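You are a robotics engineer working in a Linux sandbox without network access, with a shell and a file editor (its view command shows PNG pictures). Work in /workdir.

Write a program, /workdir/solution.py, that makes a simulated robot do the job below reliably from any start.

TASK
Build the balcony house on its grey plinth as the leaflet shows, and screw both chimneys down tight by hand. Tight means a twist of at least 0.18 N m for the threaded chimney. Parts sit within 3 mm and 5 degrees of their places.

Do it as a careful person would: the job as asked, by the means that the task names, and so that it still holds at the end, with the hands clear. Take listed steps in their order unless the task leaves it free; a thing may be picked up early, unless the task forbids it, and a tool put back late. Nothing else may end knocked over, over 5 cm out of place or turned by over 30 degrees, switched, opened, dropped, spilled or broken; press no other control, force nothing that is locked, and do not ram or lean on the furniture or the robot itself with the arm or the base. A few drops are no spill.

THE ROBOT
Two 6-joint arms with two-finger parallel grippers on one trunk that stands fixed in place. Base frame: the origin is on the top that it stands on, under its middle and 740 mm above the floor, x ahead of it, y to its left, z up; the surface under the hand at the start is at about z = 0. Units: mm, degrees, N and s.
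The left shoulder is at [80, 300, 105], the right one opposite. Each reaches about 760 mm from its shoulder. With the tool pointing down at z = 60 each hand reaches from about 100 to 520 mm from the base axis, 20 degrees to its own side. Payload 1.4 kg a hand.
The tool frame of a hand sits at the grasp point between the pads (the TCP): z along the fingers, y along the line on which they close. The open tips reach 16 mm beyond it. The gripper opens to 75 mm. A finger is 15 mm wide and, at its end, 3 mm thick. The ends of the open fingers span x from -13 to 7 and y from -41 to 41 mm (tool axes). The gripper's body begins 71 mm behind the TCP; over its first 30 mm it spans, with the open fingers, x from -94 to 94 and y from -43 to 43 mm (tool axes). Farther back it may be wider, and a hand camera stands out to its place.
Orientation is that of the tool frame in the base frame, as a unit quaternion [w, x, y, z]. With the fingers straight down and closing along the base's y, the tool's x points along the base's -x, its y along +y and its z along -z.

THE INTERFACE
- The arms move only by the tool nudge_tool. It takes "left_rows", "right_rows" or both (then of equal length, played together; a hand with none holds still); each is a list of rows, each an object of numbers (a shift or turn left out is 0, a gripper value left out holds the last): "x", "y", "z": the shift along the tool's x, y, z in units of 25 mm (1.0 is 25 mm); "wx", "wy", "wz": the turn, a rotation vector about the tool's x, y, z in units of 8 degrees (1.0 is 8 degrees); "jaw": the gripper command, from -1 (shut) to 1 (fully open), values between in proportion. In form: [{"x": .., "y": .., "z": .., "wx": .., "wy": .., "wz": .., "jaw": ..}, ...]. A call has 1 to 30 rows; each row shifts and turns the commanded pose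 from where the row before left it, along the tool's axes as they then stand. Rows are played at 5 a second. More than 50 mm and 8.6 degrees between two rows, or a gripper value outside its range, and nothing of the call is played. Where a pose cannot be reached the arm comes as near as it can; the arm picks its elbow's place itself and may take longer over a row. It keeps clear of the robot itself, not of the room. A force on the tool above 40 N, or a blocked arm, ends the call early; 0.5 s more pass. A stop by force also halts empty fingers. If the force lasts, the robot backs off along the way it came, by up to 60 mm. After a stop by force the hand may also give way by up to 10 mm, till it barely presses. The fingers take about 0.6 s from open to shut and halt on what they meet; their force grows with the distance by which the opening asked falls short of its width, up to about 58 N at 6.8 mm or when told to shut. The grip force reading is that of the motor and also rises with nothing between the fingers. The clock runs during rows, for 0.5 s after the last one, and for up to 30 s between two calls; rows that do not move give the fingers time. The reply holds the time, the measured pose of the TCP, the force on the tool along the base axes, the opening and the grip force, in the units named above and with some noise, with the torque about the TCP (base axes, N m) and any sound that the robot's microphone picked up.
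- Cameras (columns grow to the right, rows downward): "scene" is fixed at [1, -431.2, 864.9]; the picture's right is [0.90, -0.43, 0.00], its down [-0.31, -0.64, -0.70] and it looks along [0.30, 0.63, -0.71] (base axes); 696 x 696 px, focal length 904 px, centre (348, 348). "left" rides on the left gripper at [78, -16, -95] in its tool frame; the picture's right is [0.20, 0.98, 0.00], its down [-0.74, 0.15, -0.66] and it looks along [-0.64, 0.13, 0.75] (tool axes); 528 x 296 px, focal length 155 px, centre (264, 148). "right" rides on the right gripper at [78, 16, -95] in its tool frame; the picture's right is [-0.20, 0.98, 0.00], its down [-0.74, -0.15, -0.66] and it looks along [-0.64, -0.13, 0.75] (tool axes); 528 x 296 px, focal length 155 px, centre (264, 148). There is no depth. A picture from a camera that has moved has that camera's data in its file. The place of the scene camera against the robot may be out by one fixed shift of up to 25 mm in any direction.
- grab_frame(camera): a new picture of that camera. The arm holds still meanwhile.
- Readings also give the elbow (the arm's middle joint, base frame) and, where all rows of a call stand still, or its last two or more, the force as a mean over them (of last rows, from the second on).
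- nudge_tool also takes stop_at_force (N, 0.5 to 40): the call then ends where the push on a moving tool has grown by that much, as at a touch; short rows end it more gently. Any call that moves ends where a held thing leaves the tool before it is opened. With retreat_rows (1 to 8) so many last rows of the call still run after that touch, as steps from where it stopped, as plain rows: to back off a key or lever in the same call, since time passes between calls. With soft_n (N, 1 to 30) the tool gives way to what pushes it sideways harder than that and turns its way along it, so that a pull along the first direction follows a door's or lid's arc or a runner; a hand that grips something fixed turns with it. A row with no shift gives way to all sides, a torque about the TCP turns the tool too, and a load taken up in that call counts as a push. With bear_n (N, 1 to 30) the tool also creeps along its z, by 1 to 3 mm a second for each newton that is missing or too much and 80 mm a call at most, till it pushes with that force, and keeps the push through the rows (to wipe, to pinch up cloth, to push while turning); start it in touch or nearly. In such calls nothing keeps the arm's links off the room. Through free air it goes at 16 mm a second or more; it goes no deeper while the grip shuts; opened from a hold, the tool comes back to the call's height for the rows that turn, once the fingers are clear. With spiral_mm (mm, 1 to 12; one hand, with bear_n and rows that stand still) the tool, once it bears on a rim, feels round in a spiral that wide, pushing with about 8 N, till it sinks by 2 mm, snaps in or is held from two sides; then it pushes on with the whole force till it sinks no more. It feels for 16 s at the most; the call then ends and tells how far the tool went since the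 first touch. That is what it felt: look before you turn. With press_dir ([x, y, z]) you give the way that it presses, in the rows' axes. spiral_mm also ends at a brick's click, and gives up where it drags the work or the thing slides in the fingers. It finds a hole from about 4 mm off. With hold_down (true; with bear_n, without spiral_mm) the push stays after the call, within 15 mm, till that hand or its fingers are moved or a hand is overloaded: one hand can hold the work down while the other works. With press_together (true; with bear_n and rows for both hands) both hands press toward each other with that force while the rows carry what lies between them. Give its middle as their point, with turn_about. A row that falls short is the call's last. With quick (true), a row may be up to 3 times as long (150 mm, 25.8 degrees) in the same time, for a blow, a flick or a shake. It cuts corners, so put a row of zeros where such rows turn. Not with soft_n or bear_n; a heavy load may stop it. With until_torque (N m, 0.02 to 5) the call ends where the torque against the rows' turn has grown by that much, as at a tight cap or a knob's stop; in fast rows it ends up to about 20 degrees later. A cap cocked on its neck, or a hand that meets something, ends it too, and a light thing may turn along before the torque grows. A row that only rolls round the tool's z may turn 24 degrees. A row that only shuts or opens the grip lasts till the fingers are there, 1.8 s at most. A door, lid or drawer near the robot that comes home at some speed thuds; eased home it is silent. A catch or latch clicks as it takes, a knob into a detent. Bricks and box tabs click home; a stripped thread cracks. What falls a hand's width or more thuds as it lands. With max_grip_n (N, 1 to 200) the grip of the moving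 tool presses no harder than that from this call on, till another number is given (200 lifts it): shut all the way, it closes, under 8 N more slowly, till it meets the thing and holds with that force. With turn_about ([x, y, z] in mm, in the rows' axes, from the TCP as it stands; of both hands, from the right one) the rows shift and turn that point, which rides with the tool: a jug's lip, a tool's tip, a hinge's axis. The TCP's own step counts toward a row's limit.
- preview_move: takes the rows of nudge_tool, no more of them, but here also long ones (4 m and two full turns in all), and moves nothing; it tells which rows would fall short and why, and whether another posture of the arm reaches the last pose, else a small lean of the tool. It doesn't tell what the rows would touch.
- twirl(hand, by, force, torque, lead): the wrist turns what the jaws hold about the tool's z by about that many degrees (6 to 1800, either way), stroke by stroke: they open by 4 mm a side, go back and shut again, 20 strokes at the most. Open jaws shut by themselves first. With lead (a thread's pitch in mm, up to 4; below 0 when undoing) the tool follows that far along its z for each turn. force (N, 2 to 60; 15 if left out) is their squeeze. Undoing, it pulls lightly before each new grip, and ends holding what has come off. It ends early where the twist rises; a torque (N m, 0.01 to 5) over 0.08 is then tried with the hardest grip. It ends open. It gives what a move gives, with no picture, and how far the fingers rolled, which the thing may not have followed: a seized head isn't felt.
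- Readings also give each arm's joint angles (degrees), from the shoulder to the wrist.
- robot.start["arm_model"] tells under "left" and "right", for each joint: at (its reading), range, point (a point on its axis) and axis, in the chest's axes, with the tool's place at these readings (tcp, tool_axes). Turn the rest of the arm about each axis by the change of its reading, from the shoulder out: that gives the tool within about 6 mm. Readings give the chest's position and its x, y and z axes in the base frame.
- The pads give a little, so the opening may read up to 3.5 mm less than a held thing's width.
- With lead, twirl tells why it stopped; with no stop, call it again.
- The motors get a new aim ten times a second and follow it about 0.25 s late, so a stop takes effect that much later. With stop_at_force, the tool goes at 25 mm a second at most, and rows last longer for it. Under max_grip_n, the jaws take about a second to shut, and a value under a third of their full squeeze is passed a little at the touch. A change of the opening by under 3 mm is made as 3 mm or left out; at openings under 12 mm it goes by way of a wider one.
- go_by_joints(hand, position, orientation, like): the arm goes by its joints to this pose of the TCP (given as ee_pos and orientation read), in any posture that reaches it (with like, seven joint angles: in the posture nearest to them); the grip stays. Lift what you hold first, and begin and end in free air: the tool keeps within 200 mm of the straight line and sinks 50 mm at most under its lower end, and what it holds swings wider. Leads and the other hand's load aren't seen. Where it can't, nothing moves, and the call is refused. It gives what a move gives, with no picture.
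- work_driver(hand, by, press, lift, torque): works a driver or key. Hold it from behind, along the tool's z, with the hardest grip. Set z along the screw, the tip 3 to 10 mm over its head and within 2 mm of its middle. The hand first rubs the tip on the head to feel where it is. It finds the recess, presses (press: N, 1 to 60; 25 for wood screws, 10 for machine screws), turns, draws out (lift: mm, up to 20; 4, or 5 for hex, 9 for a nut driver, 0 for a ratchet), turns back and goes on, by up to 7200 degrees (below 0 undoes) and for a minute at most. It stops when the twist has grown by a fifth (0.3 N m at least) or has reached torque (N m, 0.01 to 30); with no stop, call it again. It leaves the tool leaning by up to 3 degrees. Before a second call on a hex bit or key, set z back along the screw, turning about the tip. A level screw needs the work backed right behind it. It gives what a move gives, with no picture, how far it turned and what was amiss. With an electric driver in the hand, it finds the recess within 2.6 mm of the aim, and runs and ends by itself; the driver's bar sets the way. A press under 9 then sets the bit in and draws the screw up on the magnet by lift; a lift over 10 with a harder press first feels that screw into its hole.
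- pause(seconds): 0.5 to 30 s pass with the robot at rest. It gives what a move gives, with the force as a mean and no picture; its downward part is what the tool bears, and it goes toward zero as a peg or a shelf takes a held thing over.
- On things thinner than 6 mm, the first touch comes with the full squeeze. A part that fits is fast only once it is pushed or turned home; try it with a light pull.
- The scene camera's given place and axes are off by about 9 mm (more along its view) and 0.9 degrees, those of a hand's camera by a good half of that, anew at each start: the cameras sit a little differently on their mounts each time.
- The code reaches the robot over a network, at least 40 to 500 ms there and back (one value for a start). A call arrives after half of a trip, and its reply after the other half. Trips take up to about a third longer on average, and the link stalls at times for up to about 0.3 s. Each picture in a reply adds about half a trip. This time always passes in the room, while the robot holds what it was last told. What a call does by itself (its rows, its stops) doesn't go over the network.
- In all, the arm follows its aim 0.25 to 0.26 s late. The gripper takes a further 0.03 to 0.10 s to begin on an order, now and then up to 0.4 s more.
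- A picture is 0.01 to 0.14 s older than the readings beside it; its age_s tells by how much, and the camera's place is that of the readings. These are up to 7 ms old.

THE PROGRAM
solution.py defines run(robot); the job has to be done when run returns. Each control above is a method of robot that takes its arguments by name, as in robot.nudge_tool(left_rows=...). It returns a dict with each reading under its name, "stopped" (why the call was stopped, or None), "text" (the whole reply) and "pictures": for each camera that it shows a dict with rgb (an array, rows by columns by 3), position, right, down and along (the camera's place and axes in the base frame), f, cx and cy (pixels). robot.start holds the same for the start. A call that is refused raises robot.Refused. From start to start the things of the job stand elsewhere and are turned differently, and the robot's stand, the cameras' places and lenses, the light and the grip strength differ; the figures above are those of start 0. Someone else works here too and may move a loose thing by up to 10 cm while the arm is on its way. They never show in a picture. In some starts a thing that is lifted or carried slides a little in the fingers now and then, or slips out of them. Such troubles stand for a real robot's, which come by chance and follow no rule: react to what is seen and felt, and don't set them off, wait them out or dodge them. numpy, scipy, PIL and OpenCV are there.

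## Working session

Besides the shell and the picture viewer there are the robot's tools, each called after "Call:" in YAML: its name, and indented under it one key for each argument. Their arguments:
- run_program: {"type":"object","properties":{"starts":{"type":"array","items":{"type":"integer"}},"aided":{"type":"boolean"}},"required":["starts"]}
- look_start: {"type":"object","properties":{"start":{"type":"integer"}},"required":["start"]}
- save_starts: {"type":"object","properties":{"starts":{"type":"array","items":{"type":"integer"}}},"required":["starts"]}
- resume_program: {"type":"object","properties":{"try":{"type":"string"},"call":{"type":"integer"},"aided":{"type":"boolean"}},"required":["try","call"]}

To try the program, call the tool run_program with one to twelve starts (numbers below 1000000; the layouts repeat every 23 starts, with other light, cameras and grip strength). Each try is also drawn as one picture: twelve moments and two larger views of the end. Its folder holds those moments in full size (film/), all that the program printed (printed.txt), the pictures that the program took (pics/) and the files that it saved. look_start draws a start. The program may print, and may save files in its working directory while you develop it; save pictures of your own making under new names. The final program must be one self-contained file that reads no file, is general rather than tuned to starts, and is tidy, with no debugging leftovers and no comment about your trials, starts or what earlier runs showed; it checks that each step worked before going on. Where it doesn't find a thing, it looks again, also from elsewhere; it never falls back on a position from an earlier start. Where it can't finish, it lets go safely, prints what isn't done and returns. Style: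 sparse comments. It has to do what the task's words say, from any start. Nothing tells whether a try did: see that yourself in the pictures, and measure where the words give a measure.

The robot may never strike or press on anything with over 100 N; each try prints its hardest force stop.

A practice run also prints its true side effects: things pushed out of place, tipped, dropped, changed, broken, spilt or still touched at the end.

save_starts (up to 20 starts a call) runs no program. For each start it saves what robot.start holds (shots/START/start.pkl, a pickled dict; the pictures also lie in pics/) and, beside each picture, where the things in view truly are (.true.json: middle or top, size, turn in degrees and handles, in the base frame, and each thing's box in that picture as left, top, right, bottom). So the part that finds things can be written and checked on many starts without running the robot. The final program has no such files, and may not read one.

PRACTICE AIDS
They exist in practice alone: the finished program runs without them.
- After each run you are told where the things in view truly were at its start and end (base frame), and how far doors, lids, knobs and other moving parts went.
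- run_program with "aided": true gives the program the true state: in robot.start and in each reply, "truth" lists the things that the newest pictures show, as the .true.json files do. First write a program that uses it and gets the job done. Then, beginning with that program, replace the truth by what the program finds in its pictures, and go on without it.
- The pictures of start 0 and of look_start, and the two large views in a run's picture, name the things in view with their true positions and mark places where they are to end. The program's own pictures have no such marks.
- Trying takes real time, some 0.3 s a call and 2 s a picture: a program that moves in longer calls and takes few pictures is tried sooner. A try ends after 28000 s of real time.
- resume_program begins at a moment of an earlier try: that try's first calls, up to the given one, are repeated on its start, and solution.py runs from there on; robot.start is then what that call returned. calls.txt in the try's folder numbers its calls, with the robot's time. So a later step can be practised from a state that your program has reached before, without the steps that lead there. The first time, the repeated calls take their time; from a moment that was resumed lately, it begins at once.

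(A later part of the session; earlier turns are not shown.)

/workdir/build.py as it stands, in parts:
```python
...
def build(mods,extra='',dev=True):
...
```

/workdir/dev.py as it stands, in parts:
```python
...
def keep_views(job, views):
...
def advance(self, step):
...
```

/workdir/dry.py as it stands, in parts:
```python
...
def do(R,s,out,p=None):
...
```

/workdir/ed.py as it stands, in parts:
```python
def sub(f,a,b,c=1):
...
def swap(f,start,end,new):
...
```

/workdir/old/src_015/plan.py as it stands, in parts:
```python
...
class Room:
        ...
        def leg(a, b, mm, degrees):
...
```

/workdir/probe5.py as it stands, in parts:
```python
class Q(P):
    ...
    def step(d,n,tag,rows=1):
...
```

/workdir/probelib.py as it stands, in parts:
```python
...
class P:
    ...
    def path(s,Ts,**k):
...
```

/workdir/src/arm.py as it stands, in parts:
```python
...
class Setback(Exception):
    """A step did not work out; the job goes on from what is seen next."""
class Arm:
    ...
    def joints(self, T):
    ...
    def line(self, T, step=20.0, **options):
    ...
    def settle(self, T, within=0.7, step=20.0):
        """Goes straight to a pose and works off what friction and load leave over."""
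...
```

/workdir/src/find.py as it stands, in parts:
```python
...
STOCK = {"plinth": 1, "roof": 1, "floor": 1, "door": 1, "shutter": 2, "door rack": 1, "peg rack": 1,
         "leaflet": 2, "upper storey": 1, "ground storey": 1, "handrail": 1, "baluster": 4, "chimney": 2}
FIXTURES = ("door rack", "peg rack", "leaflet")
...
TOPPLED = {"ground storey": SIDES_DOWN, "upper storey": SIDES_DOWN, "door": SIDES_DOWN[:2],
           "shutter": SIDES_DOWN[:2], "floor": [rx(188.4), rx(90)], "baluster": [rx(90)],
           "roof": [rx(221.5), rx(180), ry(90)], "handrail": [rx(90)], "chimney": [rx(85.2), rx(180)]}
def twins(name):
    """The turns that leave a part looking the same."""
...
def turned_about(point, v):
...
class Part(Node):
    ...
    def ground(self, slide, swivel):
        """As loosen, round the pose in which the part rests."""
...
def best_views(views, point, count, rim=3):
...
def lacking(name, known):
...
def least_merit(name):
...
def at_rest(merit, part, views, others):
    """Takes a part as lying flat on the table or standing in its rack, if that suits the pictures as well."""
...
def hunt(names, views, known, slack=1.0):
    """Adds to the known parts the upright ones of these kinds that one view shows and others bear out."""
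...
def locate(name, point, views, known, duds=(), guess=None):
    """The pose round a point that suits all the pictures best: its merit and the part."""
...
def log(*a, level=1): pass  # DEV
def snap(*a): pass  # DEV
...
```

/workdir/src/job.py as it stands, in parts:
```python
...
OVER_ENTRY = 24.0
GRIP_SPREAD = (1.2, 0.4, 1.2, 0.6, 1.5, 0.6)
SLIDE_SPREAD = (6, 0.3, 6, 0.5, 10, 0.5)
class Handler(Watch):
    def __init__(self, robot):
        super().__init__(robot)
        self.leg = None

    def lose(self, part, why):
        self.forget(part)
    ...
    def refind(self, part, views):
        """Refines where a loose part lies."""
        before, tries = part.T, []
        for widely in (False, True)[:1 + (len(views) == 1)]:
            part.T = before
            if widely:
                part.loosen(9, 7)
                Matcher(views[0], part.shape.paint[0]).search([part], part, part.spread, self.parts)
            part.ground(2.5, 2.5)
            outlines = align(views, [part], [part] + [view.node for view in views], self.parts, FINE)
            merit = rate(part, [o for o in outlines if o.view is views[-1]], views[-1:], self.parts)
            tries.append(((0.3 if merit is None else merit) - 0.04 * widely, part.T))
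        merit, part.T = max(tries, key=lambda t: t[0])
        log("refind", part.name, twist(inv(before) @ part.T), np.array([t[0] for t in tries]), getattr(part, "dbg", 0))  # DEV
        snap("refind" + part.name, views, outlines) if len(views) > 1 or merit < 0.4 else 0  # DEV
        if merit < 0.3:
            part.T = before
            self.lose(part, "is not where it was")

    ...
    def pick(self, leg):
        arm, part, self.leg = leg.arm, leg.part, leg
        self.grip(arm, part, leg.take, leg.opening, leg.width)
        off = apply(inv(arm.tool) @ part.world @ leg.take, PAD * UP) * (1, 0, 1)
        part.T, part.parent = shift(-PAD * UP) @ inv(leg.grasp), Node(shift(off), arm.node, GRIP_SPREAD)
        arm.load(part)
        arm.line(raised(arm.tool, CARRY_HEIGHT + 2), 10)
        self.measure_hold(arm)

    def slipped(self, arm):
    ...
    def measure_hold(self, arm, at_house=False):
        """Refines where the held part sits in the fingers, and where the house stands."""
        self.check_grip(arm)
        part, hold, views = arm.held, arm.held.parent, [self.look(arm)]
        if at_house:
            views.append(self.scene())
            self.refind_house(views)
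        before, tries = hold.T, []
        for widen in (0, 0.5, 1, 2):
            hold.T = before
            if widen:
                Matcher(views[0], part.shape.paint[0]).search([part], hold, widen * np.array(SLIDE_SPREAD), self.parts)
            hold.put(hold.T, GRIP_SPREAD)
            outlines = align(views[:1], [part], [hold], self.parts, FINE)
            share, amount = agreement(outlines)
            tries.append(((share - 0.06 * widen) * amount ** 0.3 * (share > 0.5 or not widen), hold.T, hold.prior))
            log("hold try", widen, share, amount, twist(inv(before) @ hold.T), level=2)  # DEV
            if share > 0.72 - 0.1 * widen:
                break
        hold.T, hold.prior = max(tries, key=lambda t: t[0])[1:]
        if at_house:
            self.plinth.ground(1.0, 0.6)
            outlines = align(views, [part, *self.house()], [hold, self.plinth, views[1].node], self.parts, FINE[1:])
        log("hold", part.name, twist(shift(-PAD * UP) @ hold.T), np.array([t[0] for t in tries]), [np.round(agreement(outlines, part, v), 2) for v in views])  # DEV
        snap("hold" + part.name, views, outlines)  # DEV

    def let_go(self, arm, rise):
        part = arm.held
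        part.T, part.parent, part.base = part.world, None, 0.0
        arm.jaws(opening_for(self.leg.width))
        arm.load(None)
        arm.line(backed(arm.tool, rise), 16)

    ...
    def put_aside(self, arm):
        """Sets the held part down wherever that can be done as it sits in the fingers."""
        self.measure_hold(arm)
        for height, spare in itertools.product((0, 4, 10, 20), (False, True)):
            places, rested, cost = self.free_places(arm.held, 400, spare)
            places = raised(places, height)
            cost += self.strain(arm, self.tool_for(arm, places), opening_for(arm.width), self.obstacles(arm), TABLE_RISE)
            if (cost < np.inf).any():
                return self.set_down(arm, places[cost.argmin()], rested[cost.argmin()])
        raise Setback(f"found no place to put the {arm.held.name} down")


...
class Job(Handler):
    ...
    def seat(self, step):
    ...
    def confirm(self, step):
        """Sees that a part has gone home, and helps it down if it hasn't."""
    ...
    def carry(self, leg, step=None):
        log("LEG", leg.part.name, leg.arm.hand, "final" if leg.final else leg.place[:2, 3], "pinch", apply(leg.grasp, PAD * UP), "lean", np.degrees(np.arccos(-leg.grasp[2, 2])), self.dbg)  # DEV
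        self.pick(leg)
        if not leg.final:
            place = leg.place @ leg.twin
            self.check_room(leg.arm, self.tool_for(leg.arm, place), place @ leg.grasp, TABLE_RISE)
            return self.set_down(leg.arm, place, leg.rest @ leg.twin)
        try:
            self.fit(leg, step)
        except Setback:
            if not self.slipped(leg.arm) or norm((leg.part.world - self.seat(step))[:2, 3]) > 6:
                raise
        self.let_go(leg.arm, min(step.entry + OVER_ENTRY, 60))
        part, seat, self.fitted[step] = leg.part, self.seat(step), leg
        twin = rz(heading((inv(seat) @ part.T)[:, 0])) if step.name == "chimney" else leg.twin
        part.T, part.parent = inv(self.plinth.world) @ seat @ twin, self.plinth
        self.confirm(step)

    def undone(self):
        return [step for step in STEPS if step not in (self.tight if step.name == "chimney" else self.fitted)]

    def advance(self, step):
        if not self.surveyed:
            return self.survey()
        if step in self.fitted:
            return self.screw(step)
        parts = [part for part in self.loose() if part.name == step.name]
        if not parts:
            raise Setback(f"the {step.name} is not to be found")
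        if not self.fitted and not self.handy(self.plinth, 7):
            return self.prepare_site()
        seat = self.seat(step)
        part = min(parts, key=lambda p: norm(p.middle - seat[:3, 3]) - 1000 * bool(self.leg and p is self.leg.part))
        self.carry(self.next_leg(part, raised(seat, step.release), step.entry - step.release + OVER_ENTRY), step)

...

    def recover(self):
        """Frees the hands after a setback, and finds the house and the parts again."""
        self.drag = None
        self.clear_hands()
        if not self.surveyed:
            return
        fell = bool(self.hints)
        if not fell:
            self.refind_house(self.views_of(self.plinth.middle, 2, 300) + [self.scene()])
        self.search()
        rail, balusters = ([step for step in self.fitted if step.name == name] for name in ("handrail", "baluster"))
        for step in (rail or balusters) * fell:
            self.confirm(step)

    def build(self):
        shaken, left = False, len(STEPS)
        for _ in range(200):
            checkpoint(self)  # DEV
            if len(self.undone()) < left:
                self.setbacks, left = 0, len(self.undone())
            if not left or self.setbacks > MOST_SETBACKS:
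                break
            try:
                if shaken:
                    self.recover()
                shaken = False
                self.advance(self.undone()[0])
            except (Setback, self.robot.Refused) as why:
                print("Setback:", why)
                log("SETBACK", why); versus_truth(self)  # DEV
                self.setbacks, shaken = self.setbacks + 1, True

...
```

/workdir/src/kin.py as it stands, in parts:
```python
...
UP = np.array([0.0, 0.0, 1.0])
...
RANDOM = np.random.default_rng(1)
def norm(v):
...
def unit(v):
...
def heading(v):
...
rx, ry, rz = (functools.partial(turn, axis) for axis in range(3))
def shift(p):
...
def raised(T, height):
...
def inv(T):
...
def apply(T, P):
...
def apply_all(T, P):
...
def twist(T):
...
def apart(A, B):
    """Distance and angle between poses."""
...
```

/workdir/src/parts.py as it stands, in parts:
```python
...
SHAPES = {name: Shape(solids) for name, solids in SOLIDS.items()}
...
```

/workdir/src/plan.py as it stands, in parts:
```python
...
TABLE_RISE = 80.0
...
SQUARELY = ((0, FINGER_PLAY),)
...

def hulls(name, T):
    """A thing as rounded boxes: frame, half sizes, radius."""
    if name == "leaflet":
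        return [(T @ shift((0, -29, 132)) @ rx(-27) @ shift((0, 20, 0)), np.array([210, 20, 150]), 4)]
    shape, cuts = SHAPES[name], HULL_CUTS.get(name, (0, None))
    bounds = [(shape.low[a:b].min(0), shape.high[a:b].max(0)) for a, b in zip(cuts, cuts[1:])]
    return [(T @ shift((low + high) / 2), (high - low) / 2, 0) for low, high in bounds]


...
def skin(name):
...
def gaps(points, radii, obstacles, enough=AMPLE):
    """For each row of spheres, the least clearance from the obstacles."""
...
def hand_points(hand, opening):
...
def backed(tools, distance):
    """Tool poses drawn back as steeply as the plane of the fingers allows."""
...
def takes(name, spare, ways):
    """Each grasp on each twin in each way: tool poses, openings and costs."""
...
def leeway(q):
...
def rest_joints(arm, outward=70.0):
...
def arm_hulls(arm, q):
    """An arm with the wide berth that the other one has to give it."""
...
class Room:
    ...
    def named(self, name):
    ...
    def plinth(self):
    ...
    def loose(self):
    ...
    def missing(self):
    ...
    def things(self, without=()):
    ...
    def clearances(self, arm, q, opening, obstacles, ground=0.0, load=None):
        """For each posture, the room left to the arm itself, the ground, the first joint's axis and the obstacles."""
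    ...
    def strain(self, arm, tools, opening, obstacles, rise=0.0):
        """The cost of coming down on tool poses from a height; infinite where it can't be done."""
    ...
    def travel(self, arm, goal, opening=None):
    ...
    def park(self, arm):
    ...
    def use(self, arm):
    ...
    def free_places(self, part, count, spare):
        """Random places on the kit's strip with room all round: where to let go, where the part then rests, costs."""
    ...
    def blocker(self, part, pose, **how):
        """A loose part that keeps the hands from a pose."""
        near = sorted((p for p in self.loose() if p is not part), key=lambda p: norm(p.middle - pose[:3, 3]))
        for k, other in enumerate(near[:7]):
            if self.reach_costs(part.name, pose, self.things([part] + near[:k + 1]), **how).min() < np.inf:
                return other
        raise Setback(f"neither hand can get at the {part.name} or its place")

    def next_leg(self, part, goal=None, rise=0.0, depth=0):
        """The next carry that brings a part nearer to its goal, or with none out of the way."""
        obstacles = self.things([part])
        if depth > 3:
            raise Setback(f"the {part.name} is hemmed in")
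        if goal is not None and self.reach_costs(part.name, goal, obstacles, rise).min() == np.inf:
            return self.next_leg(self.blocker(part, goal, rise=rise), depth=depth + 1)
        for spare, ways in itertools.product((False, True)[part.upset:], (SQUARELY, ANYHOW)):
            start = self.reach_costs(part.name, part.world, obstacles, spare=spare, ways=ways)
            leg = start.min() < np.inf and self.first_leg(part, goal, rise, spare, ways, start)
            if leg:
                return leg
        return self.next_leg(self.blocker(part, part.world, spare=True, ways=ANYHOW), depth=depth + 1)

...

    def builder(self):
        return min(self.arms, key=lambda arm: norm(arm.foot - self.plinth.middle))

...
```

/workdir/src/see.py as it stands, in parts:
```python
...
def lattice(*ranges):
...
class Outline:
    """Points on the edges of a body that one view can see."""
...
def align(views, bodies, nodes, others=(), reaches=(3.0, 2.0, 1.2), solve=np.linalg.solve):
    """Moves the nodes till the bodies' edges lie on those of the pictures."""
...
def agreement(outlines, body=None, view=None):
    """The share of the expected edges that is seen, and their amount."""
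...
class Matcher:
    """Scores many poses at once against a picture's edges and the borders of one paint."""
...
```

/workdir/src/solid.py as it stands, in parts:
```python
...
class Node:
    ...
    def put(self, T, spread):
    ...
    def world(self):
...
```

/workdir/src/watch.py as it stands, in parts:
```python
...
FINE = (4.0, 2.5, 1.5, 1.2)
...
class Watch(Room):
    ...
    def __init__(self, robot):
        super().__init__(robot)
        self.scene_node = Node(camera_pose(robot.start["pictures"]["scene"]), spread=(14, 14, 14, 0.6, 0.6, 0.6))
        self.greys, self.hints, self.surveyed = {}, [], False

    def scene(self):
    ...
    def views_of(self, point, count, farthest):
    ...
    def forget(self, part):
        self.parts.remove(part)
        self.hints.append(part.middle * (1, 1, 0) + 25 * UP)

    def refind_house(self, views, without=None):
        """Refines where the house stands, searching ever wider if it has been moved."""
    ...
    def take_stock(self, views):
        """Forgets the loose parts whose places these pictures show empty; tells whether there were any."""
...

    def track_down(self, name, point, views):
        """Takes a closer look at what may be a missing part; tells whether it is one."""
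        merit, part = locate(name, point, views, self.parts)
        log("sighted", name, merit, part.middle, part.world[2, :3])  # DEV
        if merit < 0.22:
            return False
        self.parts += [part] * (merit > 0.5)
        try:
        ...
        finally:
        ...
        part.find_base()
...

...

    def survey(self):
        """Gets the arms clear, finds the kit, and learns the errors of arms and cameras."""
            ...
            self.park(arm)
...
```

```bash
cd /workdir && cat ed.py build.py dry.py dry2.py && cat dev.py && grep -n "find_base\|self.other(\|self.rest_joints\|\.other(" -r src *.py | grep -v "^solution"
```

```text
def sub(f,a,b,c=1):
    f=f if '/' in f or f.endswith('.py') else f'/workdir/src/{f}.py'
    s=open(f).read(); assert s.count(a)>=1,(f,a); open(f,'w').write(s.replace(a,b,c))
def swap(f,start,end,new):
    f=f if '/' in f or f.endswith('.py') else f'/workdir/src/{f}.py'
    s=open(f).read(); i=s.index(start); j=s.index(end,i+len(start)) if end else len(s); open(f,'w').write(s[:i]+new+s[j:])
import sys,re
def build(mods,extra='',dev=True):
    out=[]
    for m in mods:
        s=open(f'/workdir/src/{m}.py').read()
        s=re.sub(r'^from \w+ import \*\n+','',s,flags=re.M)
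        if not dev: s=''.join(l for l in s.splitlines(True) if not l.rstrip().endswith('# DEV'))
        out.append(s.rstrip()+'\n')
    head="import os\nos.environ['OPENBLAS_NUM_THREADS']='1'\n" if dev else ''
    open('/workdir/solution.py','w').write(head+'\n\n'.join(out)+extra)
ALL='kin solid parts see find arm plan watch job'.split()
if __name__=='__main__':
    a=sys.argv[1:]
    if a and a[0]=='final': build(ALL,dev=False)
    else: build(ALL[:ALL.index(a[0])+1],''.join('\n\n'+open(f).read() for f in a[1:]))
import os; os.environ['OPENBLAS_NUM_THREADS']='1'
import sys,pickle,json,time; sys.path.insert(0,'/workdir/src')
import plan
from plan import *
from lay import things
from data6 import NAME
np.set_printoptions(precision=1,suppress=True,linewidth=200)
NOTES=[]
plan.log=lambda *a,**k: NOTES.append(a[0])
OVER=24
class Fake:
    def __init__(s,st): s.start=pickle.load(open(f'/workdir/shots/{st}/start.pkl','rb'))
def room(st):
    R=Room(Fake(st)); R.rows=0; R.tt=0; R.hs=[]; R.paths=[]
    for t in things(st):
        n=NAME.get(t['name'])
        if not n: continue
        T=shift([*t['centre'][:2],RACK_FLOOR*(n in PANELS)])@rz(t['yaw'])
        if n=='baluster' and t['centre'][2]<12: T=shift([*t['centre'][:2],0])@rz(t['yaw'])@rests(n)[1]@shift([0,0,-20])
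        R.parts.append(Part(n,T,RACK_FLOOR*(n in PANELS)))
        if n=='door':
            R.parts+= [Part('door rack',shift([*t['centre'][:2],0])@rz(-90)),Part('peg rack',shift([t['centre'][0]-71,t['centre'][1],0])@rz(-90))]
    pl=R.named('plinth')[0]; R.parts.append(Part('leaflet',shift([max([630]+[apply(p.world,p.shape.corners)[:,0].max()+105 for p in R.parts if abs(p.middle[1]-pl.middle[1])<230]),pl.middle[1],0])@rz(-90)))
    P=np.concatenate([apply(p.world,p.shape.corners) for p in R.loose()+[pl]]); R.strip=np.array([[40,P[:,1].min()],[455,P[:,1].max()]])
    R.missing=lambda: []
    for a in R.arms: a.q=rest_joints(a)
    return R
def draw(R,label=''):
    k=0.3; im=np.zeros((int(800*k),int(1650*k),3),np.uint8)+30
    px=lambda p:(int((800-p[1])*k*8),int((720-p[0])*k*8))
    for s in (300,-300): cv2.circle(im,px((60,s)),int(40*k*8),(70,70,70),1,16,3)
    for p in R.parts:
        P=np.array([px(q) for q in apply(p.world,p.shape.corners)]); cv2.polylines(im,[cv2.convexHull(P)],True,(255,80,80) if p.upset else (255,255,255) if p.name!='plinth' else (255,255,0),1,16,3)
    cv2.putText(im,label,(5,15),0,0.45,(0,255,0))
    return im
def go(R,arm,p):
    arm.q=p[-1]; arm.node.T=arm.model(arm.q)[-1]; R.rows+=len(p)
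def move(R,leg,rise):
    a=leg.arm; o=R.arms[a is R.arms[0]]; p=leg.part
    if abs(o.q-rest_joints(o)).max()>5: go(R,o,R.route(o,rest_joints(o)))
    go(R,a,R.route(a,a.joints(backed(p.world@leg.take,TABLE_RISE)),opening_for(leg.width)))
    l0=np.degrees(np.arccos(-(p.world@leg.take)[2,2]))
    go(R,a,[a.joints(raised(p.world@leg.take,CARRY_HEIGHT))])
    a.held=p; p.parent=a.node; p.T=inv(leg.grasp); a.width=leg.width
    NOTES.clear(); t=time.time(); path=R.low_route(a,backed(leg.place@leg.twin@leg.grasp,rise if leg.final else CARRY_HEIGHT)); R.tt=max(R.tt,time.time()-t)
    R.hs+=list(bottom(p.name,a.model(path)[-1]@p.T)); go(R,a,path)
    if not leg.final: go(R,a,[a.joints(backed(leg.place@leg.twin@leg.grasp,TABLE_RISE))])
    a.held=None; p.parent=None; p.T=leg.rest; p.base=0.0; a.width=opening_for(leg.width)
    lean=np.degrees(np.arccos(-(leg.place@leg.twin@leg.grasp)[2,2]))
    return f"{p.name[:3].upper() if leg.final else p.name[:3]}{a.hand[0]}"+(f"(w{leg.width:.0f} {l0:.0f}>{lean:.0f} up{np.round(leg.rest[2,:3]).astype(int)})" if R.dbg[3] else f"{lean:.0f}")+f"{'F'*int(leg.width<9)}{'T%d'%R.dbg[2] if R.dbg[2] else ''}"+(f"[{R.dbg[0]}]" if R.dbg[0]>3 else '')+'^'*len(NOTES)
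def site(R,out):
    pl=R.named('plinth')[0]
    if not R.handy(pl,6):
        d=R.plan_drag(pl); R.reserved=[h for T in d.path for h in hulls('plinth',T)[:1]]+[capsule(np.eye(4),d.path[-1][:3,3],d.arm.foot,45)]
        while True:
            b=[p for p in R.loose() if p.name not in('door','shutter') and sweep_gaps(d.path[None,1:],p)[0]<8]
            if not b: break
            out.append(move(R,R.next_leg(b[0]),0))
        out.append(f"DRAG{apart(d.path[0],d.path[-1])[0]:.0f}/{apart(d.path[0],d.path[-1])[1]:.0f}"); pl.T=d.path[-1]; R.reserved=R.reserved[-2:]
def do(R,s,out,p=None):
    pl=R.named('plinth')[0]; goal=R.named(s.host)[0].world@shift(s.seat); p=p or min([p for p in R.loose() if p.name==s.name],key=lambda p:norm(p.middle-goal[:3,3]))
    for k in range(8):
        leg=R.next_leg(p,raised(goal,s.release),s.entry-s.release+OVER); out.append(move(R,leg,s.entry-s.release+OVER))
        if leg.final: p.parent=pl; p.T=inv(pl.world)@goal; return
    raise Setback('cycle')
if __name__=='__main__':
  for st in eval(sys.argv[1]):
    R=room(st); t=time.time(); out=[]
    try:
        site(R,out)
        for s in STEPS:
            if any(p.name==s.name for p in R.loose()): do(R,s,out)
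    except Setback as e: out.append('!!!! '+str(e))
    print(st,f'{time.time()-t:.0f}s rows {R.rows} rt {R.tt:.1f} n{len(out)} low{np.mean(np.array(R.hs)<45):.2f}',' '.join(out),flush=True)
from dry import *
rng=np.random.default_rng(int(sys.argv[2]))
only=sys.argv[3:] 
for st in eval(sys.argv[1]):
    R=room(st); out=[]
    try: site(R,out)
    except Setback as e: print(st,'site',e); continue
    pl=R.named('plinth')[0]; seen=set()
    for s in STEPS:
        c=[p for p in R.loose() if p.name==s.name]
        if not c: continue
        p=c[0]; goal=R.named(s.host)[0].world@shift(s.seat)
        if (not only or s.name in only) and (only or s.name not in seen or rng.random()<0.2):
            seen.add(s.name)
            while True:
                k=rng.integers(0 if s.name not in PANELS+('baluster',) else 1,len(rests(s.name)))
                if s.name=='floor' and k==1: continue
                T=rz(rng.uniform(0,360))@rests(s.name)[k]@rng.choice(twins(s.name)); w=rng.random()**2
                T=shift((goal[:3,3]*(1-w)+p.middle*w+rng.normal(size=3)*60-apply(T,p.shape.middle))*(1,1,0))@T
                if gaps(apply(T,skin(s.name))[None],0,R.things([p])+[capsule(shift(a.foot),(0,0,0),(0,0,70),52) for a in R.arms])[0]>1 and all(gaps(apply(o.world,skin(o.name))[None],0,hulls(s.name,T))[0]>0 for o in R.parts if o is not p): break
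            p.T=T; p.base=0.0; out=[]; t=time.time(); im=draw(R,f'{st} {s.name} {k}')
            try: do(R,s,out,p)
            except Setback as e:
                import traceback; out.append('!!!! '+str(e)+str([f.name for f in traceback.extract_tb(e.__traceback__)][-3:])); cv2.imwrite(f'v/dry_{st}_{s.name[:3]}.png',im[...,::-1])
                for a in R.arms: a.held=None; go(R,a,[rest_joints(a)])
            print(st,s.name[:4],k,f'{time.time()-t:.0f}s',' '.join(out),flush=True)
        p.parent=pl; p.T=inv(pl.world)@goal
import pickle, time, json, sys, io, traceback
cv2.setNumThreads(1)
np.set_printoptions(precision=2, suppress=True, linewidth=220, legacy='1.25')
sys.path.insert(0, '/workdir')
from vw import overlay, mont
NAME={'house plinth':'plinth','ground storey':'ground storey','upper storey':'upper storey','balcony floor':'floor','tiled roof':'roof','handrail':'handrail','baluster':'baluster','threaded chimney':'chimney','house door':'door','balcony shutter':'shutter'}
import ctypes; TRIM = ctypes.CDLL(None).malloc_trim
class Proxy:
    def __init__(s, robot): s.r = robot; s.n = 0; s.start = robot.start; s.Refused = robot.Refused; s.clock = 0; s.truth = None
    def __getattr__(s, name):
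        def call(**k):
            if os.path.exists('/workdir/STOP') or os.path.exists('STOP'): raise RuntimeError('stop file')
            TRIM(0)
            out = getattr(s.r, name)(**k); s.n += 1; s.clock = out.get('clock', s.clock); s.truth = out.get('truth', s.truth)
            if out.get('stopped'): log('STOPPED', out['stopped'])
            for line in out.get('text', '').splitlines():
                if not line.startswith(('clock', 'left_', 'right_', 'chest', 'stopped', 'stops so far')) and 'joints allow' not in line and name != 'grab_frame': log('HEARD', line[:200])
            return out
        return call
PROXY = None
def log(*a, level=1):
    a = [round(float(x), 2) if isinstance(x, (float, np.floating)) else np.array(x, float) if isinstance(x, tuple) else x for x in a]
    with open('log.txt', 'a') as f: print(f'[{PROXY.n} {PROXY.clock:.0f}s cpu{time.process_time():.0f}]' if level == 1 else '    ', *a, file=f)
def snap(tag, views, outlines=()):
    mont([overlay(v, outlines, size=(520, 400)) for v in views], 3, f's_{PROXY.n:04d}_{tag.replace(" ", "")}.jpg')
class Saver(pickle.Pickler):
    def persistent_id(s, o):
        if isinstance(o, Proxy): return 'PROXY'
        if isinstance(o, type) and globals().get(o.__name__) is o: return o.__name__
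        if isinstance(o, Shape):
            for k, v in SHAPES.items():
                if v is o: return 'shape:' + k
class Loader(pickle.Unpickler):
    def persistent_load(s, k): return SHAPES[k[6:]] if k.startswith('shape:') else globals()[k]
def save(o, name):
    with open(name, 'wb') as f: Saver(f).dump(o)
def checkpoint(job):
    job.dev_shots = None; save(job, f'ck_{PROXY.n}.pkl')
def versus_truth(job):
    out = []
    for p in job.parts:
        c = [t for t in PROXY.truth or [] if NAME.get(t['name']) == p.name]
        if c:
            t = min(c, key=lambda t: norm(p.middle - t['centre'])); d = p.middle - t['centre']
            out.append(f"{p.name[:3]} {d[0]:.0f},{d[1]:.0f},{d[2]:.0f}" + (f"/{wrap(heading(p.world[:, 0]) - t['yaw'], 360 / SYMMETRY.get(p.name, 1)):.0f}" if p.name != 'baluster' else ''))
    log('vs truth', ' | '.join(out))
def relative_truth(job, part, step):
    tr = PROXY.truth or []
    pl = [t for t in tr if t['name'] == 'house plinth']; c = [t for t in tr if NAME.get(t['name']) == part.name]
    if pl and c:
        t = min(c, key=lambda t: norm(part.middle - t['centre'])); P = shift(np.subtract(pl[0]['centre'], (0, 0, 106))) @ rz(pl[0]['yaw'])
        seat = apply(inv(job.plinth.world) @ job.seat(step), part.shape.middle)
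        log('   TRUE rel', apply(inv(P), t['centre']) - seat, wrap(t['yaw'] - pl[0]['yaw']), 'tilt', t.get('tilt'), 'est', apply(inv(job.plinth.world), part.middle) - seat, rotvec((inv(job.plinth.world) @ part.world)[:3, :3]) if part.name not in SYMMETRY else '', 'plinth', pl[0]['centre'], pl[0]['yaw'])
MOVES = []
def record(arm, n): MOVES.append((PROXY.n, arm.hand, n, getattr(arm, 'wanted', arm.q), arm.q, arm.aim, arm.sag, arm.force, arm.held.name if arm.held else None))
def keep_views(job, views):
    if len([f for f in os.listdir('.') if f.startswith('views_')]) < 8: save((job, views, PROXY.truth), f'views_{PROXY.n}.pkl')
def final_truth(job):
    seen = {}
    for p in ((0, -30, 110), (0, -30, 50), (0, 28, 200)):
        job.tour(job.builder(), [apply(job.plinth.world, p)], 330)
        for t in PROXY.truth or []: seen[t['name'], tuple(t['centre'])] = t
    job.scene()
    for t in PROXY.truth or []: seen[t['name'], tuple(t['centre'])] = t
    pl = [t for t in seen.values() if t['name'] == 'house plinth'][0]
    P = shift(np.subtract(pl['centre'], (0, 0, 106))) @ rz(pl['yaw'])
    log('FINAL', ' | '.join(f"{NAME[t['name']][:3]} {np.round(apply(inv(P), t['centre']), 1)} {wrap(t['yaw'] - pl['yaw']):.0f} t{t.get('tilt')}" for t in seen.values() if t['name'] in NAME))
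CFG = json.load(open('/workdir/cfg.json'))
START = os.getcwd().split('start')[-1]
LUCK = np.random.default_rng([CFG.get('seed', 0), int(START) if START.isdigit() else 0])
_haul, _advance = Job.haul, Job.advance
def haul(self, arm, tool):
    name = arm.held.name; self.dev_drops = getattr(self, 'dev_drops', [])
    if self.dev_drops.count(name) < CFG.get('inject', {}).get(START, []).count(name[:3]) and self.leg.final:
        self.dev_drops.append(name)
        path = self.low_route(arm, tool); k = min(len(path) - 2, int(len(path) * LUCK.uniform(0.4, 1.4)))
        arm.play(path[:k]); log('INJECT', name, k, len(path), arm.held.middle)
        arm.play(path[k:k + 2], arm.width + 12); arm.jaws(0)
        raise Setback('injected drop')
    _haul(self, arm, tool)
def advance(self, step):
    if STEPS.index(step) >= CFG.get('steps', 99) or PROXY.clock > CFG.get('clock', 1e9): raise RuntimeError('enough')
    if CFG.get('noscrew') and START in CFG['noscrew'] and step in self.fitted: return self.tight.add(step)
    _advance(self, step)
Job.haul, Job.advance = haul, advance
def run(robot):
    global PROXY
    PROXY = Proxy(robot)
    try:
        if robot.start.get('clock', 1) > 0:
            f = open('/workdir/resume.txt').read().split(); PROXY.n = int(f[1])
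            job = Loader(open(f'/workdir/runs/{f[0]}/ck_{f[1]}.pkl', 'rb')).load()
        else:
            job = Job(PROXY)
        job.build()
        if PROXY.truth and not job.undone(): final_truth(job)
        job.finish()
    except Exception: log(traceback.format_exc())
    pickle.dump(MOVES, open('moves.pkl', 'wb'))
src/watch.py:224:        part.find_base()
t_loc.py:11:    t0=time.time(); m,p=locate(name,job.hints[-1],views,known); p.find_base()
```

```bash
cd /workdir && cat > /tmp/e1.py <<'EOF'
import sys; sys.path.insert(0,'/workdir')
from ed import *
# ---- watch
sub('watch','self.greys, self.hints, self.surveyed = {}, [], False','self.greys, self.hints, self.just_lost, self.surveyed = {}, [], False, False')
sub('watch','''        self.hints.append(part.middle * (1, 1, 0) + 25 * UP)
''','''        self.hints = [part.middle * (1, 1, 0) + 25 * UP] + self.hints[:3]
        self.just_lost = True
''')
swap('watch','    def track_down(','    def survey(','''    def track_down(self, name, point, views, duds):
        """Takes a closer look at what may be a missing part; tells whether there was anything to look at."""
        merit, part = locate(name, point, views, self.parts, duds)
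        log("sighted", name, merit, part.middle, part.world[2, :3])  # DEV
        if merit < 0.22:
            return False
        self.parts += [part] * (merit > 0.5)
        try:
            views += self.views_of(part.middle, 4, 150 + part.shape.radius)
        finally:
            self.parts = [p for p in self.parts if p is not part]
        merit, part = locate(name, part.middle, best_views(views, part.middle, 7), self.parts, duds, part)
        if merit > least_merit(name):
            self.parts.append(at_rest(merit, part, best_views(views, part.middle, 7), self.parts))
            part = self.parts[-1]  # DEV
        else:
            duds.append(part.middle)
        log("located", name, merit, part.middle, part.world[2, :3], part.base, getattr(part, "dbg", 0))  # DEV
        snap("located" + name, views[-4:], [Outline(v, part, self.parts) for v in views[-4:]]); keep_views(self, views)  # DEV
        return True

    def search(self, needed=STOCK):
        """Looks for missing parts where they were last, then all over the table for needed or bulky ones."""
        middle = np.mean(self.hints or [part.middle for part in self.parts], 0)
        grid = sorted(lattice((170, 430), np.arange(-600, 601, 300), [25]).reshape(-1, 3), key=lambda p: norm(p - middle))
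        duds, keen = collections.defaultdict(list), 2 * len(self.hints) * self.just_lost
        for k, point in enumerate(self.hints * 2 + grid):
            if not any(k < keen or name in needed or SHAPES[name].radius > 40 for name in set(self.missing()) - set(FIXTURES)):
                break
            views = self.views_of(point, 5, 360)
            for arm in self.arms:
                self.park(arm)
            views.append(self.scene())
            if k < keen:
                with contextlib.suppress(Setback):
                    self.refind_house(views)
                self.take_stock(views)
            else:
                hunt(self.missing(), views, self.parts)
            for name in (name for name in self.missing() if name in TOPPLED):
                for _ in range(lacking(name, self.parts) + 1):
                    if not lacking(name, self.parts) or not self.track_down(name, point, views, duds[name]):
                        break
            log("searched", point, self.missing())  # DEV
        self.just_lost = False
        if set(self.missing()) <= set(FIXTURES):
            self.hints = []

''')
# ---- job
sub('job','views[-1:], self.parts)\n            tries.append(((0.3','views[-1:], self.parts, 0.5)\n            tries.append(((0.3')
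swap('job','''        before, tries = hold.T, []
        for widen in (0, 0.5, 1, 2):''','''        if at_house:
            self.plinth.ground(1.0, 0.6)''','''        before, tries = hold.T, []
        for widen in (0, 0.5, 1, 2):
            hold.T = before
            if widen:
                Matcher(views[0], part.shape.paint[0]).search([part], hold, widen * np.array(SLIDE_SPREAD), self.parts)
            hold.put(hold.T, GRIP_SPREAD)
            outlines = align(views[:1], [part], [hold], self.parts, FINE)
            share, amount = agreement(outlines)
            by_chance = 2 / max(amount, 4)
            merit = (share - 0.06 * widen - by_chance) * (share > 0.5) if widen else share
            tries.append((merit * amount ** 0.3, hold.T, hold.prior, share + by_chance))
            log("hold try", widen, share, amount, twist(inv(before) @ hold.T), level=2)  # DEV
            if share > 0.72 - 0.1 * widen - 0.75 * by_chance:
                break
        hold.T, hold.prior, share = max(tries, key=lambda t: t[0])[1:]
''')
sub('job','''        snap("hold" + part.name, views, outlines)  # DEV
''','''        snap("hold" + part.name, views, outlines)  # DEV
        return share > 0.35
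''')
sub('job','''"""Refines where the held part sits in the fingers, and where the house stands."""''','''"""Refines where the held part sits in the fingers, and where the house stands; tells whether it is seen there."""''')
sub('job','''        self.measure_hold(arm)
        for height, spare in''','''        part = arm.held
        if not self.measure_hold(arm) and norm((part.middle - self.plinth.middle)[:2]) < 70:
            self.let_go(arm, 40)
            self.lose(part, "sits in the fingers in no known way")
        for height, spare in''')
sub('job','self.free_places(arm.held, 400, spare)','self.free_places(part, 400, spare)')
sub('job','''raise Setback(f"found no place to put the {arm.held.name} down")''','''raise Setback(f"found no place to put the {part.name} down")

    def work_loose(self, part):
        """Has a part that can't be gripped looked for anew, or, every other time, pushed into the open."""
        self.shove_next = not self.shove_next
        if not self.shove_next:
            arm, tool, slide = self.plan_shove(part)
            log("SHOVE", part.name, part.middle, slide, arm.hand, tool[:3, 3], tool[:3, 2])  # DEV
            self.travel(self.use(arm), arm.joints(backed(tool, TABLE_RISE)), 0)
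            arm.settle(raised(tool, 20), 1.5)
            arm.settle(tool, 1.0, 10)
            arm.line(shift(slide) @ tool, 4, touching=True)
            arm.line(backed(shift(slide - 4 * unit(slide)) @ tool, TABLE_RISE))
            part.T = shift(slide) @ part.T
        self.lose(part, "lay where it could not be gripped")''')
sub('job','''        self.leg = None

    def lose''','''        self.leg, self.shove_next = None, False

    def lose''')
swap('job','''            if not self.slipped(leg.arm) or norm(''','    def undone(','''            if not self.slipped(leg.arm) or norm((leg.part.world - self.seat(step))[:2, 3]) > 25:
                raise
        self.let_go(leg.arm, min(step.entry + OVER_ENTRY, 60))
        self.adopt(leg, step)

    def adopt(self, leg, step):
        part, seat, self.fitted[step] = leg.part, self.seat(step), leg
        twin = rz(heading((inv(seat) @ part.T)[:, 0])) if step.name == "chimney" else leg.twin
        part.T, part.parent = inv(self.plinth.world) @ seat @ twin, self.plinth
        self.confirm(step)

''')
sub('job','''        self.carry(self.next_leg(part, raised(seat''','''        level = raised(part.world, seat[2, 3] - part.world[2, 3])
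        distance, angle = apart(level, seat @ twins(step.name))
        if self.leg and self.leg.final and self.leg.part.name == step.name and self.setbacks < 4 and (
                distance[0] < 3 and angle.min() < (23 if step.name == "chimney" else 10)):
            return self.adopt(self.leg._replace(part=part), step)
        self.carry(self.next_leg(part, raised(seat''')
sub('job','''    def recover(self):
        """Frees the hands after a setback, and finds the house and the parts again."""''','''    def recover(self, step):
        """Frees the hands after a setback, and finds the house and the parts again."""''')
swap('job','        fell = bool(self.hints)','    def build(','''        fell = self.just_lost
        if not fell:
            self.refind_house(self.views_of(self.plinth.middle, 2, 300) + [self.scene()])
        self.search({step.name} - {part.name for part in self.loose()} if step not in self.fitted else ())
        rail, balusters = ([s for s in self.fitted if s.name == name] for name in ("handrail", "baluster"))
        for easily_upset in (rail or balusters) * fell:
            self.confirm(easily_upset)

''')
sub('job','''                    self.recover()
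                shaken = False
                self.advance(self.undone()[0])
''','''                    self.recover(self.undone()[0])
                shaken = False
                try:
                    self.advance(self.undone()[0])
                except Stuck as stuck:
                    self.work_loose(stuck.part)
''')
# ---- plan
sub('plan','''def hulls(name, T):''','''class Stuck(Setback):
    def __init__(self, part):
        super().__init__(f"neither hand can get at the {part.name}")
        self.part = part


def hulls(name, T):''')
sub('plan','''        raise Setback(f"neither hand can get at the {part.name} or its place")
''','''        raise Stuck(part) if pose is part.T else Setback(f"neither hand can get at the place of the {part.name}")
''')
sub('plan','self.blocker(part, part.world, spare=True','self.blocker(part, part.T, spare=True')
sub('plan','''    def builder(self):''','''    def plan_shove(self, part):
        """A push through a part's middle with the shut fingertips: the arm, its first pose and the slide."""
        points, others, n = apply(part.world, skin(part.name)), self.things([part]), 700
        slides = rz(RANDOM.uniform(0, 360, n))[:, :3, 0] * RANDOM.uniform(25, 110, (n, 1))
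        room = np.array([gaps(points + share * slides[:, None], 0, others, 60) for share in np.linspace(0, 1, 9)])
        ends = (part.middle + slides)[:, :2]
        from_house = gaps((part.middle + slides)[:, None], 0, hulls("plinth", self.plinth.world), 90)
        gain = room[-1] / 3 + from_house / 5 - norm(slides) / 20 - norm(ends - ends.clip(*self.strip)) / 3
        keep = np.nonzero((room > min(room[0, 0], 4) - 1.5).all(0))[0]
        keep, tries = RANDOM.choice(keep, 9000 * bool(len(keep))), []
        slides, ways = slides[keep], unit(slides[keep])
        hand, radii = hand_points("left", 0)
        tools = turned_about(0 * UP, RANDOM.uniform(-50, 50, (len(keep), 3)) * (1, 1, 0)) @ rz(
            RANDOM.uniform(0, 360, len(keep))) @ ry(180) @ shift(-14 * UP)
        back = ((part.middle - points) @ ways.T).max(0) + RANDOM.uniform(-8, 14, len(keep))
        tools = shift((part.middle - back[:, None] * ways) * (1, 1, 0)) @ tools
        tools = raised(tools, points[:, 2].min() + 1 - (apply_all(tools, hand)[..., 2] - radii).min(1))
        for arm in self.arms:
            cost = self.strain(arm, tools, 0, self.things(), TABLE_RISE) - gain[keep]
            for share in (1, 0.75, 0.5, 0.25):
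                i = np.nonzero(cost < np.inf)[0]
                cost[i] += self.strain(arm, shift(share * slides[i]) @ tools[i], 0, others, TABLE_RISE * (share == 1)) / 4
            tries += [(cost[i], arm, tools[i], slides[i]) for i in np.argsort(cost)[:1] if cost[i] < np.inf]
        if not tries:
            raise Setback(f"neither hand can get at the {part.name}, even to push it")
        return min(tries, key=lambda t: t[0])[1:]

    def builder(self):''')
sub('dry.py','''    for a in R.arms: a.q=rest_joints(a)''','''    for a in R.arms: a.q=rest_joints(a)''')
sub('dry2.py','''            try: do(R,s,out,p)
''','''            try:
                for again in range(4):
                    try: do(R,s,out,p); break
                    except Stuck as e:
                        t1=time.time(); a,tool,slide=R.plan_shove(e.part); e.part.T=shift(slide)@e.part.T
                        out.append(f'SHOVE {e.part.name[:3]} {a.hand[0]} {slide[:2].round()} lean {np.degrees(np.arccos(-tool[2,2])):.0f} {time.time()-t1:.0f}s'); cv2.imwrite(f'v/dry_{st}_{s.name[:3]}.png',im[...,::-1])
                else: out.append('!!!! shoves')
''')
EOF
python /tmp/e1.py && grep -n "def world" -B3 -A6 src/*.py && sed -n 1,158p src/kin.py | grep -n "^def \|^import\|^from\|^[A-Z_]* =" && python build.py final && python lint.py
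```

```text
src/solid.py-98-        self.T, self.prior, self.spread = T, T, np.array(spread, float)
src/solid.py-99-
src/solid.py-100-    @property
src/solid.py:101:    def world(self):
src/solid.py-102-        return self.T if self.parent is None else self.parent.world @ self.T
src/solid.py-103-
src/solid.py-104-    @property
src/solid.py-105-    def middle(self):
src/solid.py-106-        return apply(self.world, self.shape.middle)
src/solid.py-107-
1:import collections
2:import contextlib
3:import functools
4:import itertools
5:import math
7:import cv2
8:import numpy as np
9:from scipy.sparse import coo_matrix
10:from scipy.sparse.csgraph import dijkstra
11:from scipy.spatial import cKDTree
12:from scipy.spatial.transform import Rotation
16:SIDE = {"left": 1.0, "right": -1.0}
17:BOTH = (-1, 1)
18:UP = np.array([0.0, 0.0, 1.0])
19:LOW = np.array([-148.0, -88.0, 2.0, -88.0, 2.0, -118.0])
20:HIGH = np.array([173.0, 118.0, 175.0, 88.0, 178.0, 118.0])
22:HAND = np.array([44.0, 0.0, 166.3])
23:RANDOM = np.random.default_rng(1)
26:def norm(v):
30:def unit(v):
34:def wrap(a, period=360.0):
38:def heading(v):
42:def rot(v):
46:def rotvec(R):
50:def turn(axis, degrees):
63:def shift(p):
69:def raised(T, height):
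73:def inv(T):
81:def apply(T, P):
85:def apply_all(T, P):
89:def twist(T):
93:def untwist(x):
99:def apart(A, B):
105:def straight(A, B, step):
111:def foot(hand):
115:def frames(hand, q):
127:def fk(hand, q):
131:def ik(hand, T):
147:def gravity_moments(hand, q):
```

```bash
cd /workdir && (timeout 560 python dry.py "range(0,12)" > /tmp/dryA.txt 2>&1 &) ; timeout 560 python dry.py "range(12,23)" > /tmp/dryB.txt 2>&1; sleep 5; cat /tmp/dryA.txt /tmp/dryB.txt | cut -c1-330
```

```text
0 5s rows 616 rt 0.3 n17 low0.27 DRAG31/21 grol0 GROl56 DOOl56 FLOl35 uppl7 UPPl49 SHUl49 SHUl42 BALl42 BALl14 BALl7 BALl35 HANl7 ROOl35 CHIl42 CHIl42
1 4s rows 609 rt 0.4 n17 low0.25 uppr35 DRAG15/36 gror7 GROr42 DOOr56 FLOr35 UPPr49 SHUr49 SHUr42 BALr14 BALr28 BALr35 BALr42 HANr49 ROOr56 CHIr42 CHIr42
2 5s rows 634 rt 0.5 n17 low0.23 DRAG16/27 grol0^ GROl56 DOOl56 flol7 FLOl35 UPPl49 SHUl49 SHUl56F BALl7 BALl14 BALl14 BALl35 HANl7 ROOl35 CHIl42 CHIl42
3 4s rows 813 rt 0.3 n18 low0.22 DRAG28/14 GROr56 DOOr56 FLOr35 uppl42 UPPr49 SHUr42 SHUr49 BALr0 BALr7 BALr28 BALr42 hanl28 HANr7 rool0 ROOr42 CHIr42 CHIr42
4 5s rows 795 rt 0.4 n18 low0.43 DRAG27/20 grol7 GROr56 DOOr56 FLOr35 uppl42 UPPr49 SHUr49 SHUr42 BALr14 BALr7 BALr7 BALr(w13 38>52 up[0 0 1]) hanl7 HANr7 ROOr56 CHIr42 CHIr42
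5 5s rows 637 rt 0.5 n17 low0.29 DRAG5/39 grol7 GROl56 DOOl56 flol0 FLOl35 UPPl49 SHUl42 SHUl49 BALl7 BALl28 BALl7 BALl28 HANl35 ROOl42 CHIl42 CHIl42
6 5s rows 678 rt 0.5 n18 low0.28 DRAG24/36 grol7 GROl56 DOOl56 flol0 FLOl35 uppl7^ UPPl42^ SHUl42 SHUl49 BALl0 BALl28 BALl42 BALl14 HANl7 ROOl42 CHIl42 CHIl42
7 5s rows 693 rt 0.4 n17 low0.22 DRAG4/43 GROr56 DOOr56 flol7 FLOr35 uppl35 UPPr49 SHUr42 SHUr49 BALr0 BALr28 BALr35 BALr42 HANr7 ROOr56 CHIr42 CHIr42
8 4s rows 460 rt 0.4 n16 low0.19 DRAG30/54 GROl56 DOOl56 FLOl35 uppl0 UPPl49 SHUl42 SHUl56 BALl0 BALl7 BALl7 BALl35 HANl7 ROOl35T3 CHIl42 !!!! neither hand can get at the chimney
9 5s rows 754 rt 0.3 n17 low0.28 DRAG56/21 grol7 GROl56 DOOl56 FLOl35 uppl7 UPPl42^ SHUl49 SHUl49 BALl14^ BALl7 BALl7 BALl49 HANl7 ROOl35 CHIl42 CHIr49
10 5s rows 528 rt 0.4 n16 low0.19 DRAG74/15 grol7 GROl56 DOOl56 FLOl35 UPPl49 SHUl49 SHUl56F BALl7 BALl7 BALl42 BALl42 HANl7 ROOl42 CHIl42 CHIl42
11 6s rows 696 rt 0.4 n19 low0.19 uppl21 DRAG97/61 grol21 GROl56 DOOl56 flol7 FLOl35 uppl7 UPPl42 SHUl42 SHUl56 BALl7 BALl35 BALl7 BALl42 HANl7 ROOl49 CHIl42 CHIl42
12 6s rows 647 rt 0.4 n17 low0.19 hanr7 DRAG25/39 grol42 GROr56 DOOr56 FLOr35 UPPr42 SHUr49 SHUr42 BALr14 BALr28 BALr28 BALr0 HANr7 ROOr56 CHIr42 CHIr42
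13 6s rows 688 rt 0.3 n17 low0.31 DRAG27/73 grol0 GROr56 DOOr56 FLOr35 uppl42 UPPr42 SHUr42 SHUr49 BALr0 BALr7 BALr7 BALr28 HANr21 ROOr56 CHIr42 CHIr35
14 5s rows 641 rt 0.5 n18 low0.31 ball21 DRAG24/40 grol0 GROl56 DOOl56 FLOl28 uppl7 UPPl49 SHUl42 SHUl56 BALl7 BALl7 BALl7 BALl42 HANl7 ROOl35 CHIl42 CHIl42
15 5s rows 769 rt 0.4 n18 low0.33 DRAG46/31 grol14 GROr56 DOOr56 FLOr35 uppl28 UPPr49 SHUr49 SHUr42 BALr28 BALr7 BALr28 BALr0 hanl7 HANr7 ROOr56 CHIr42 CHIr42
16 5s rows 811 rt 0.3 n18 low0.38 DRAG3/30 GROl63 DOOr56 flol0 FLOr35 uppl7T5^ UPPr49 SHUr42 SHUr56 BALr7 BALr7 BALr28 BALr35 HANr7 rool0 ROOr42 chir14 CHIr42
17 4s rows 652 rt 0.3 n17 low0.14 DRAG6/25 grol7 GROl56 DOOl56 FLOl28 uppl21 UPPl49 SHUl49 SHUl63 BALl7 BALl14^ BALl21 BALr28 HANl7 ROOl49 CHIl42 CHIl42
18 3s rows 569 rt 0.5 n15 low0.23 grol7 GROl56 DOOl56 FLOl35 UPPl49 SHUl49 SHUr49 BALl35 BALl7 BALl7 BALl42 HANl7 ROOl42 CHIl42 CHIl42
19 6s rows 770 rt 0.3 n19 low0.33 DRAG48/19 grol0 GROr56 DOOr56 FLOr35 uppr21[4] uppl0 UPPr49 SHUr49 SHUr42 BALr28 BALr28 BALr28 BALr7 HANr7 rool35 ROOr42 CHIr42 CHIr42
20 5s rows 624 rt 0.3 n17 low0.16 hanl0^ DRAG10/43 grol0 GROl56 DOOl56 FLOl35 UPPl49 SHUl42 SHUl49 BALl0 BALl7 BALl7 BALl42 HANl7 ROOl49 CHIl49 CHIl42
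21 4s rows 624 rt 0.3 n16 low0.26 DRAG22/15 grol0 GROl42^ DOOl56 FLOl35 UPPl42T6^ SHUl49 SHUl49 BALl35 BALl7 BALl42 BALl35 HANl14 ROOl35 CHIl42 CHIl42
22 4s rows 537 rt 0.5 n17 low0.19 DRAG11/77 grol7 GROl56 DOOl56 FLOl35 uppl0 UPPl49 SHUl49 SHUl56F BALl7 BALl42 BALl49 BALl42 HANl35 ROOl42 CHIl42 CHIl42
```

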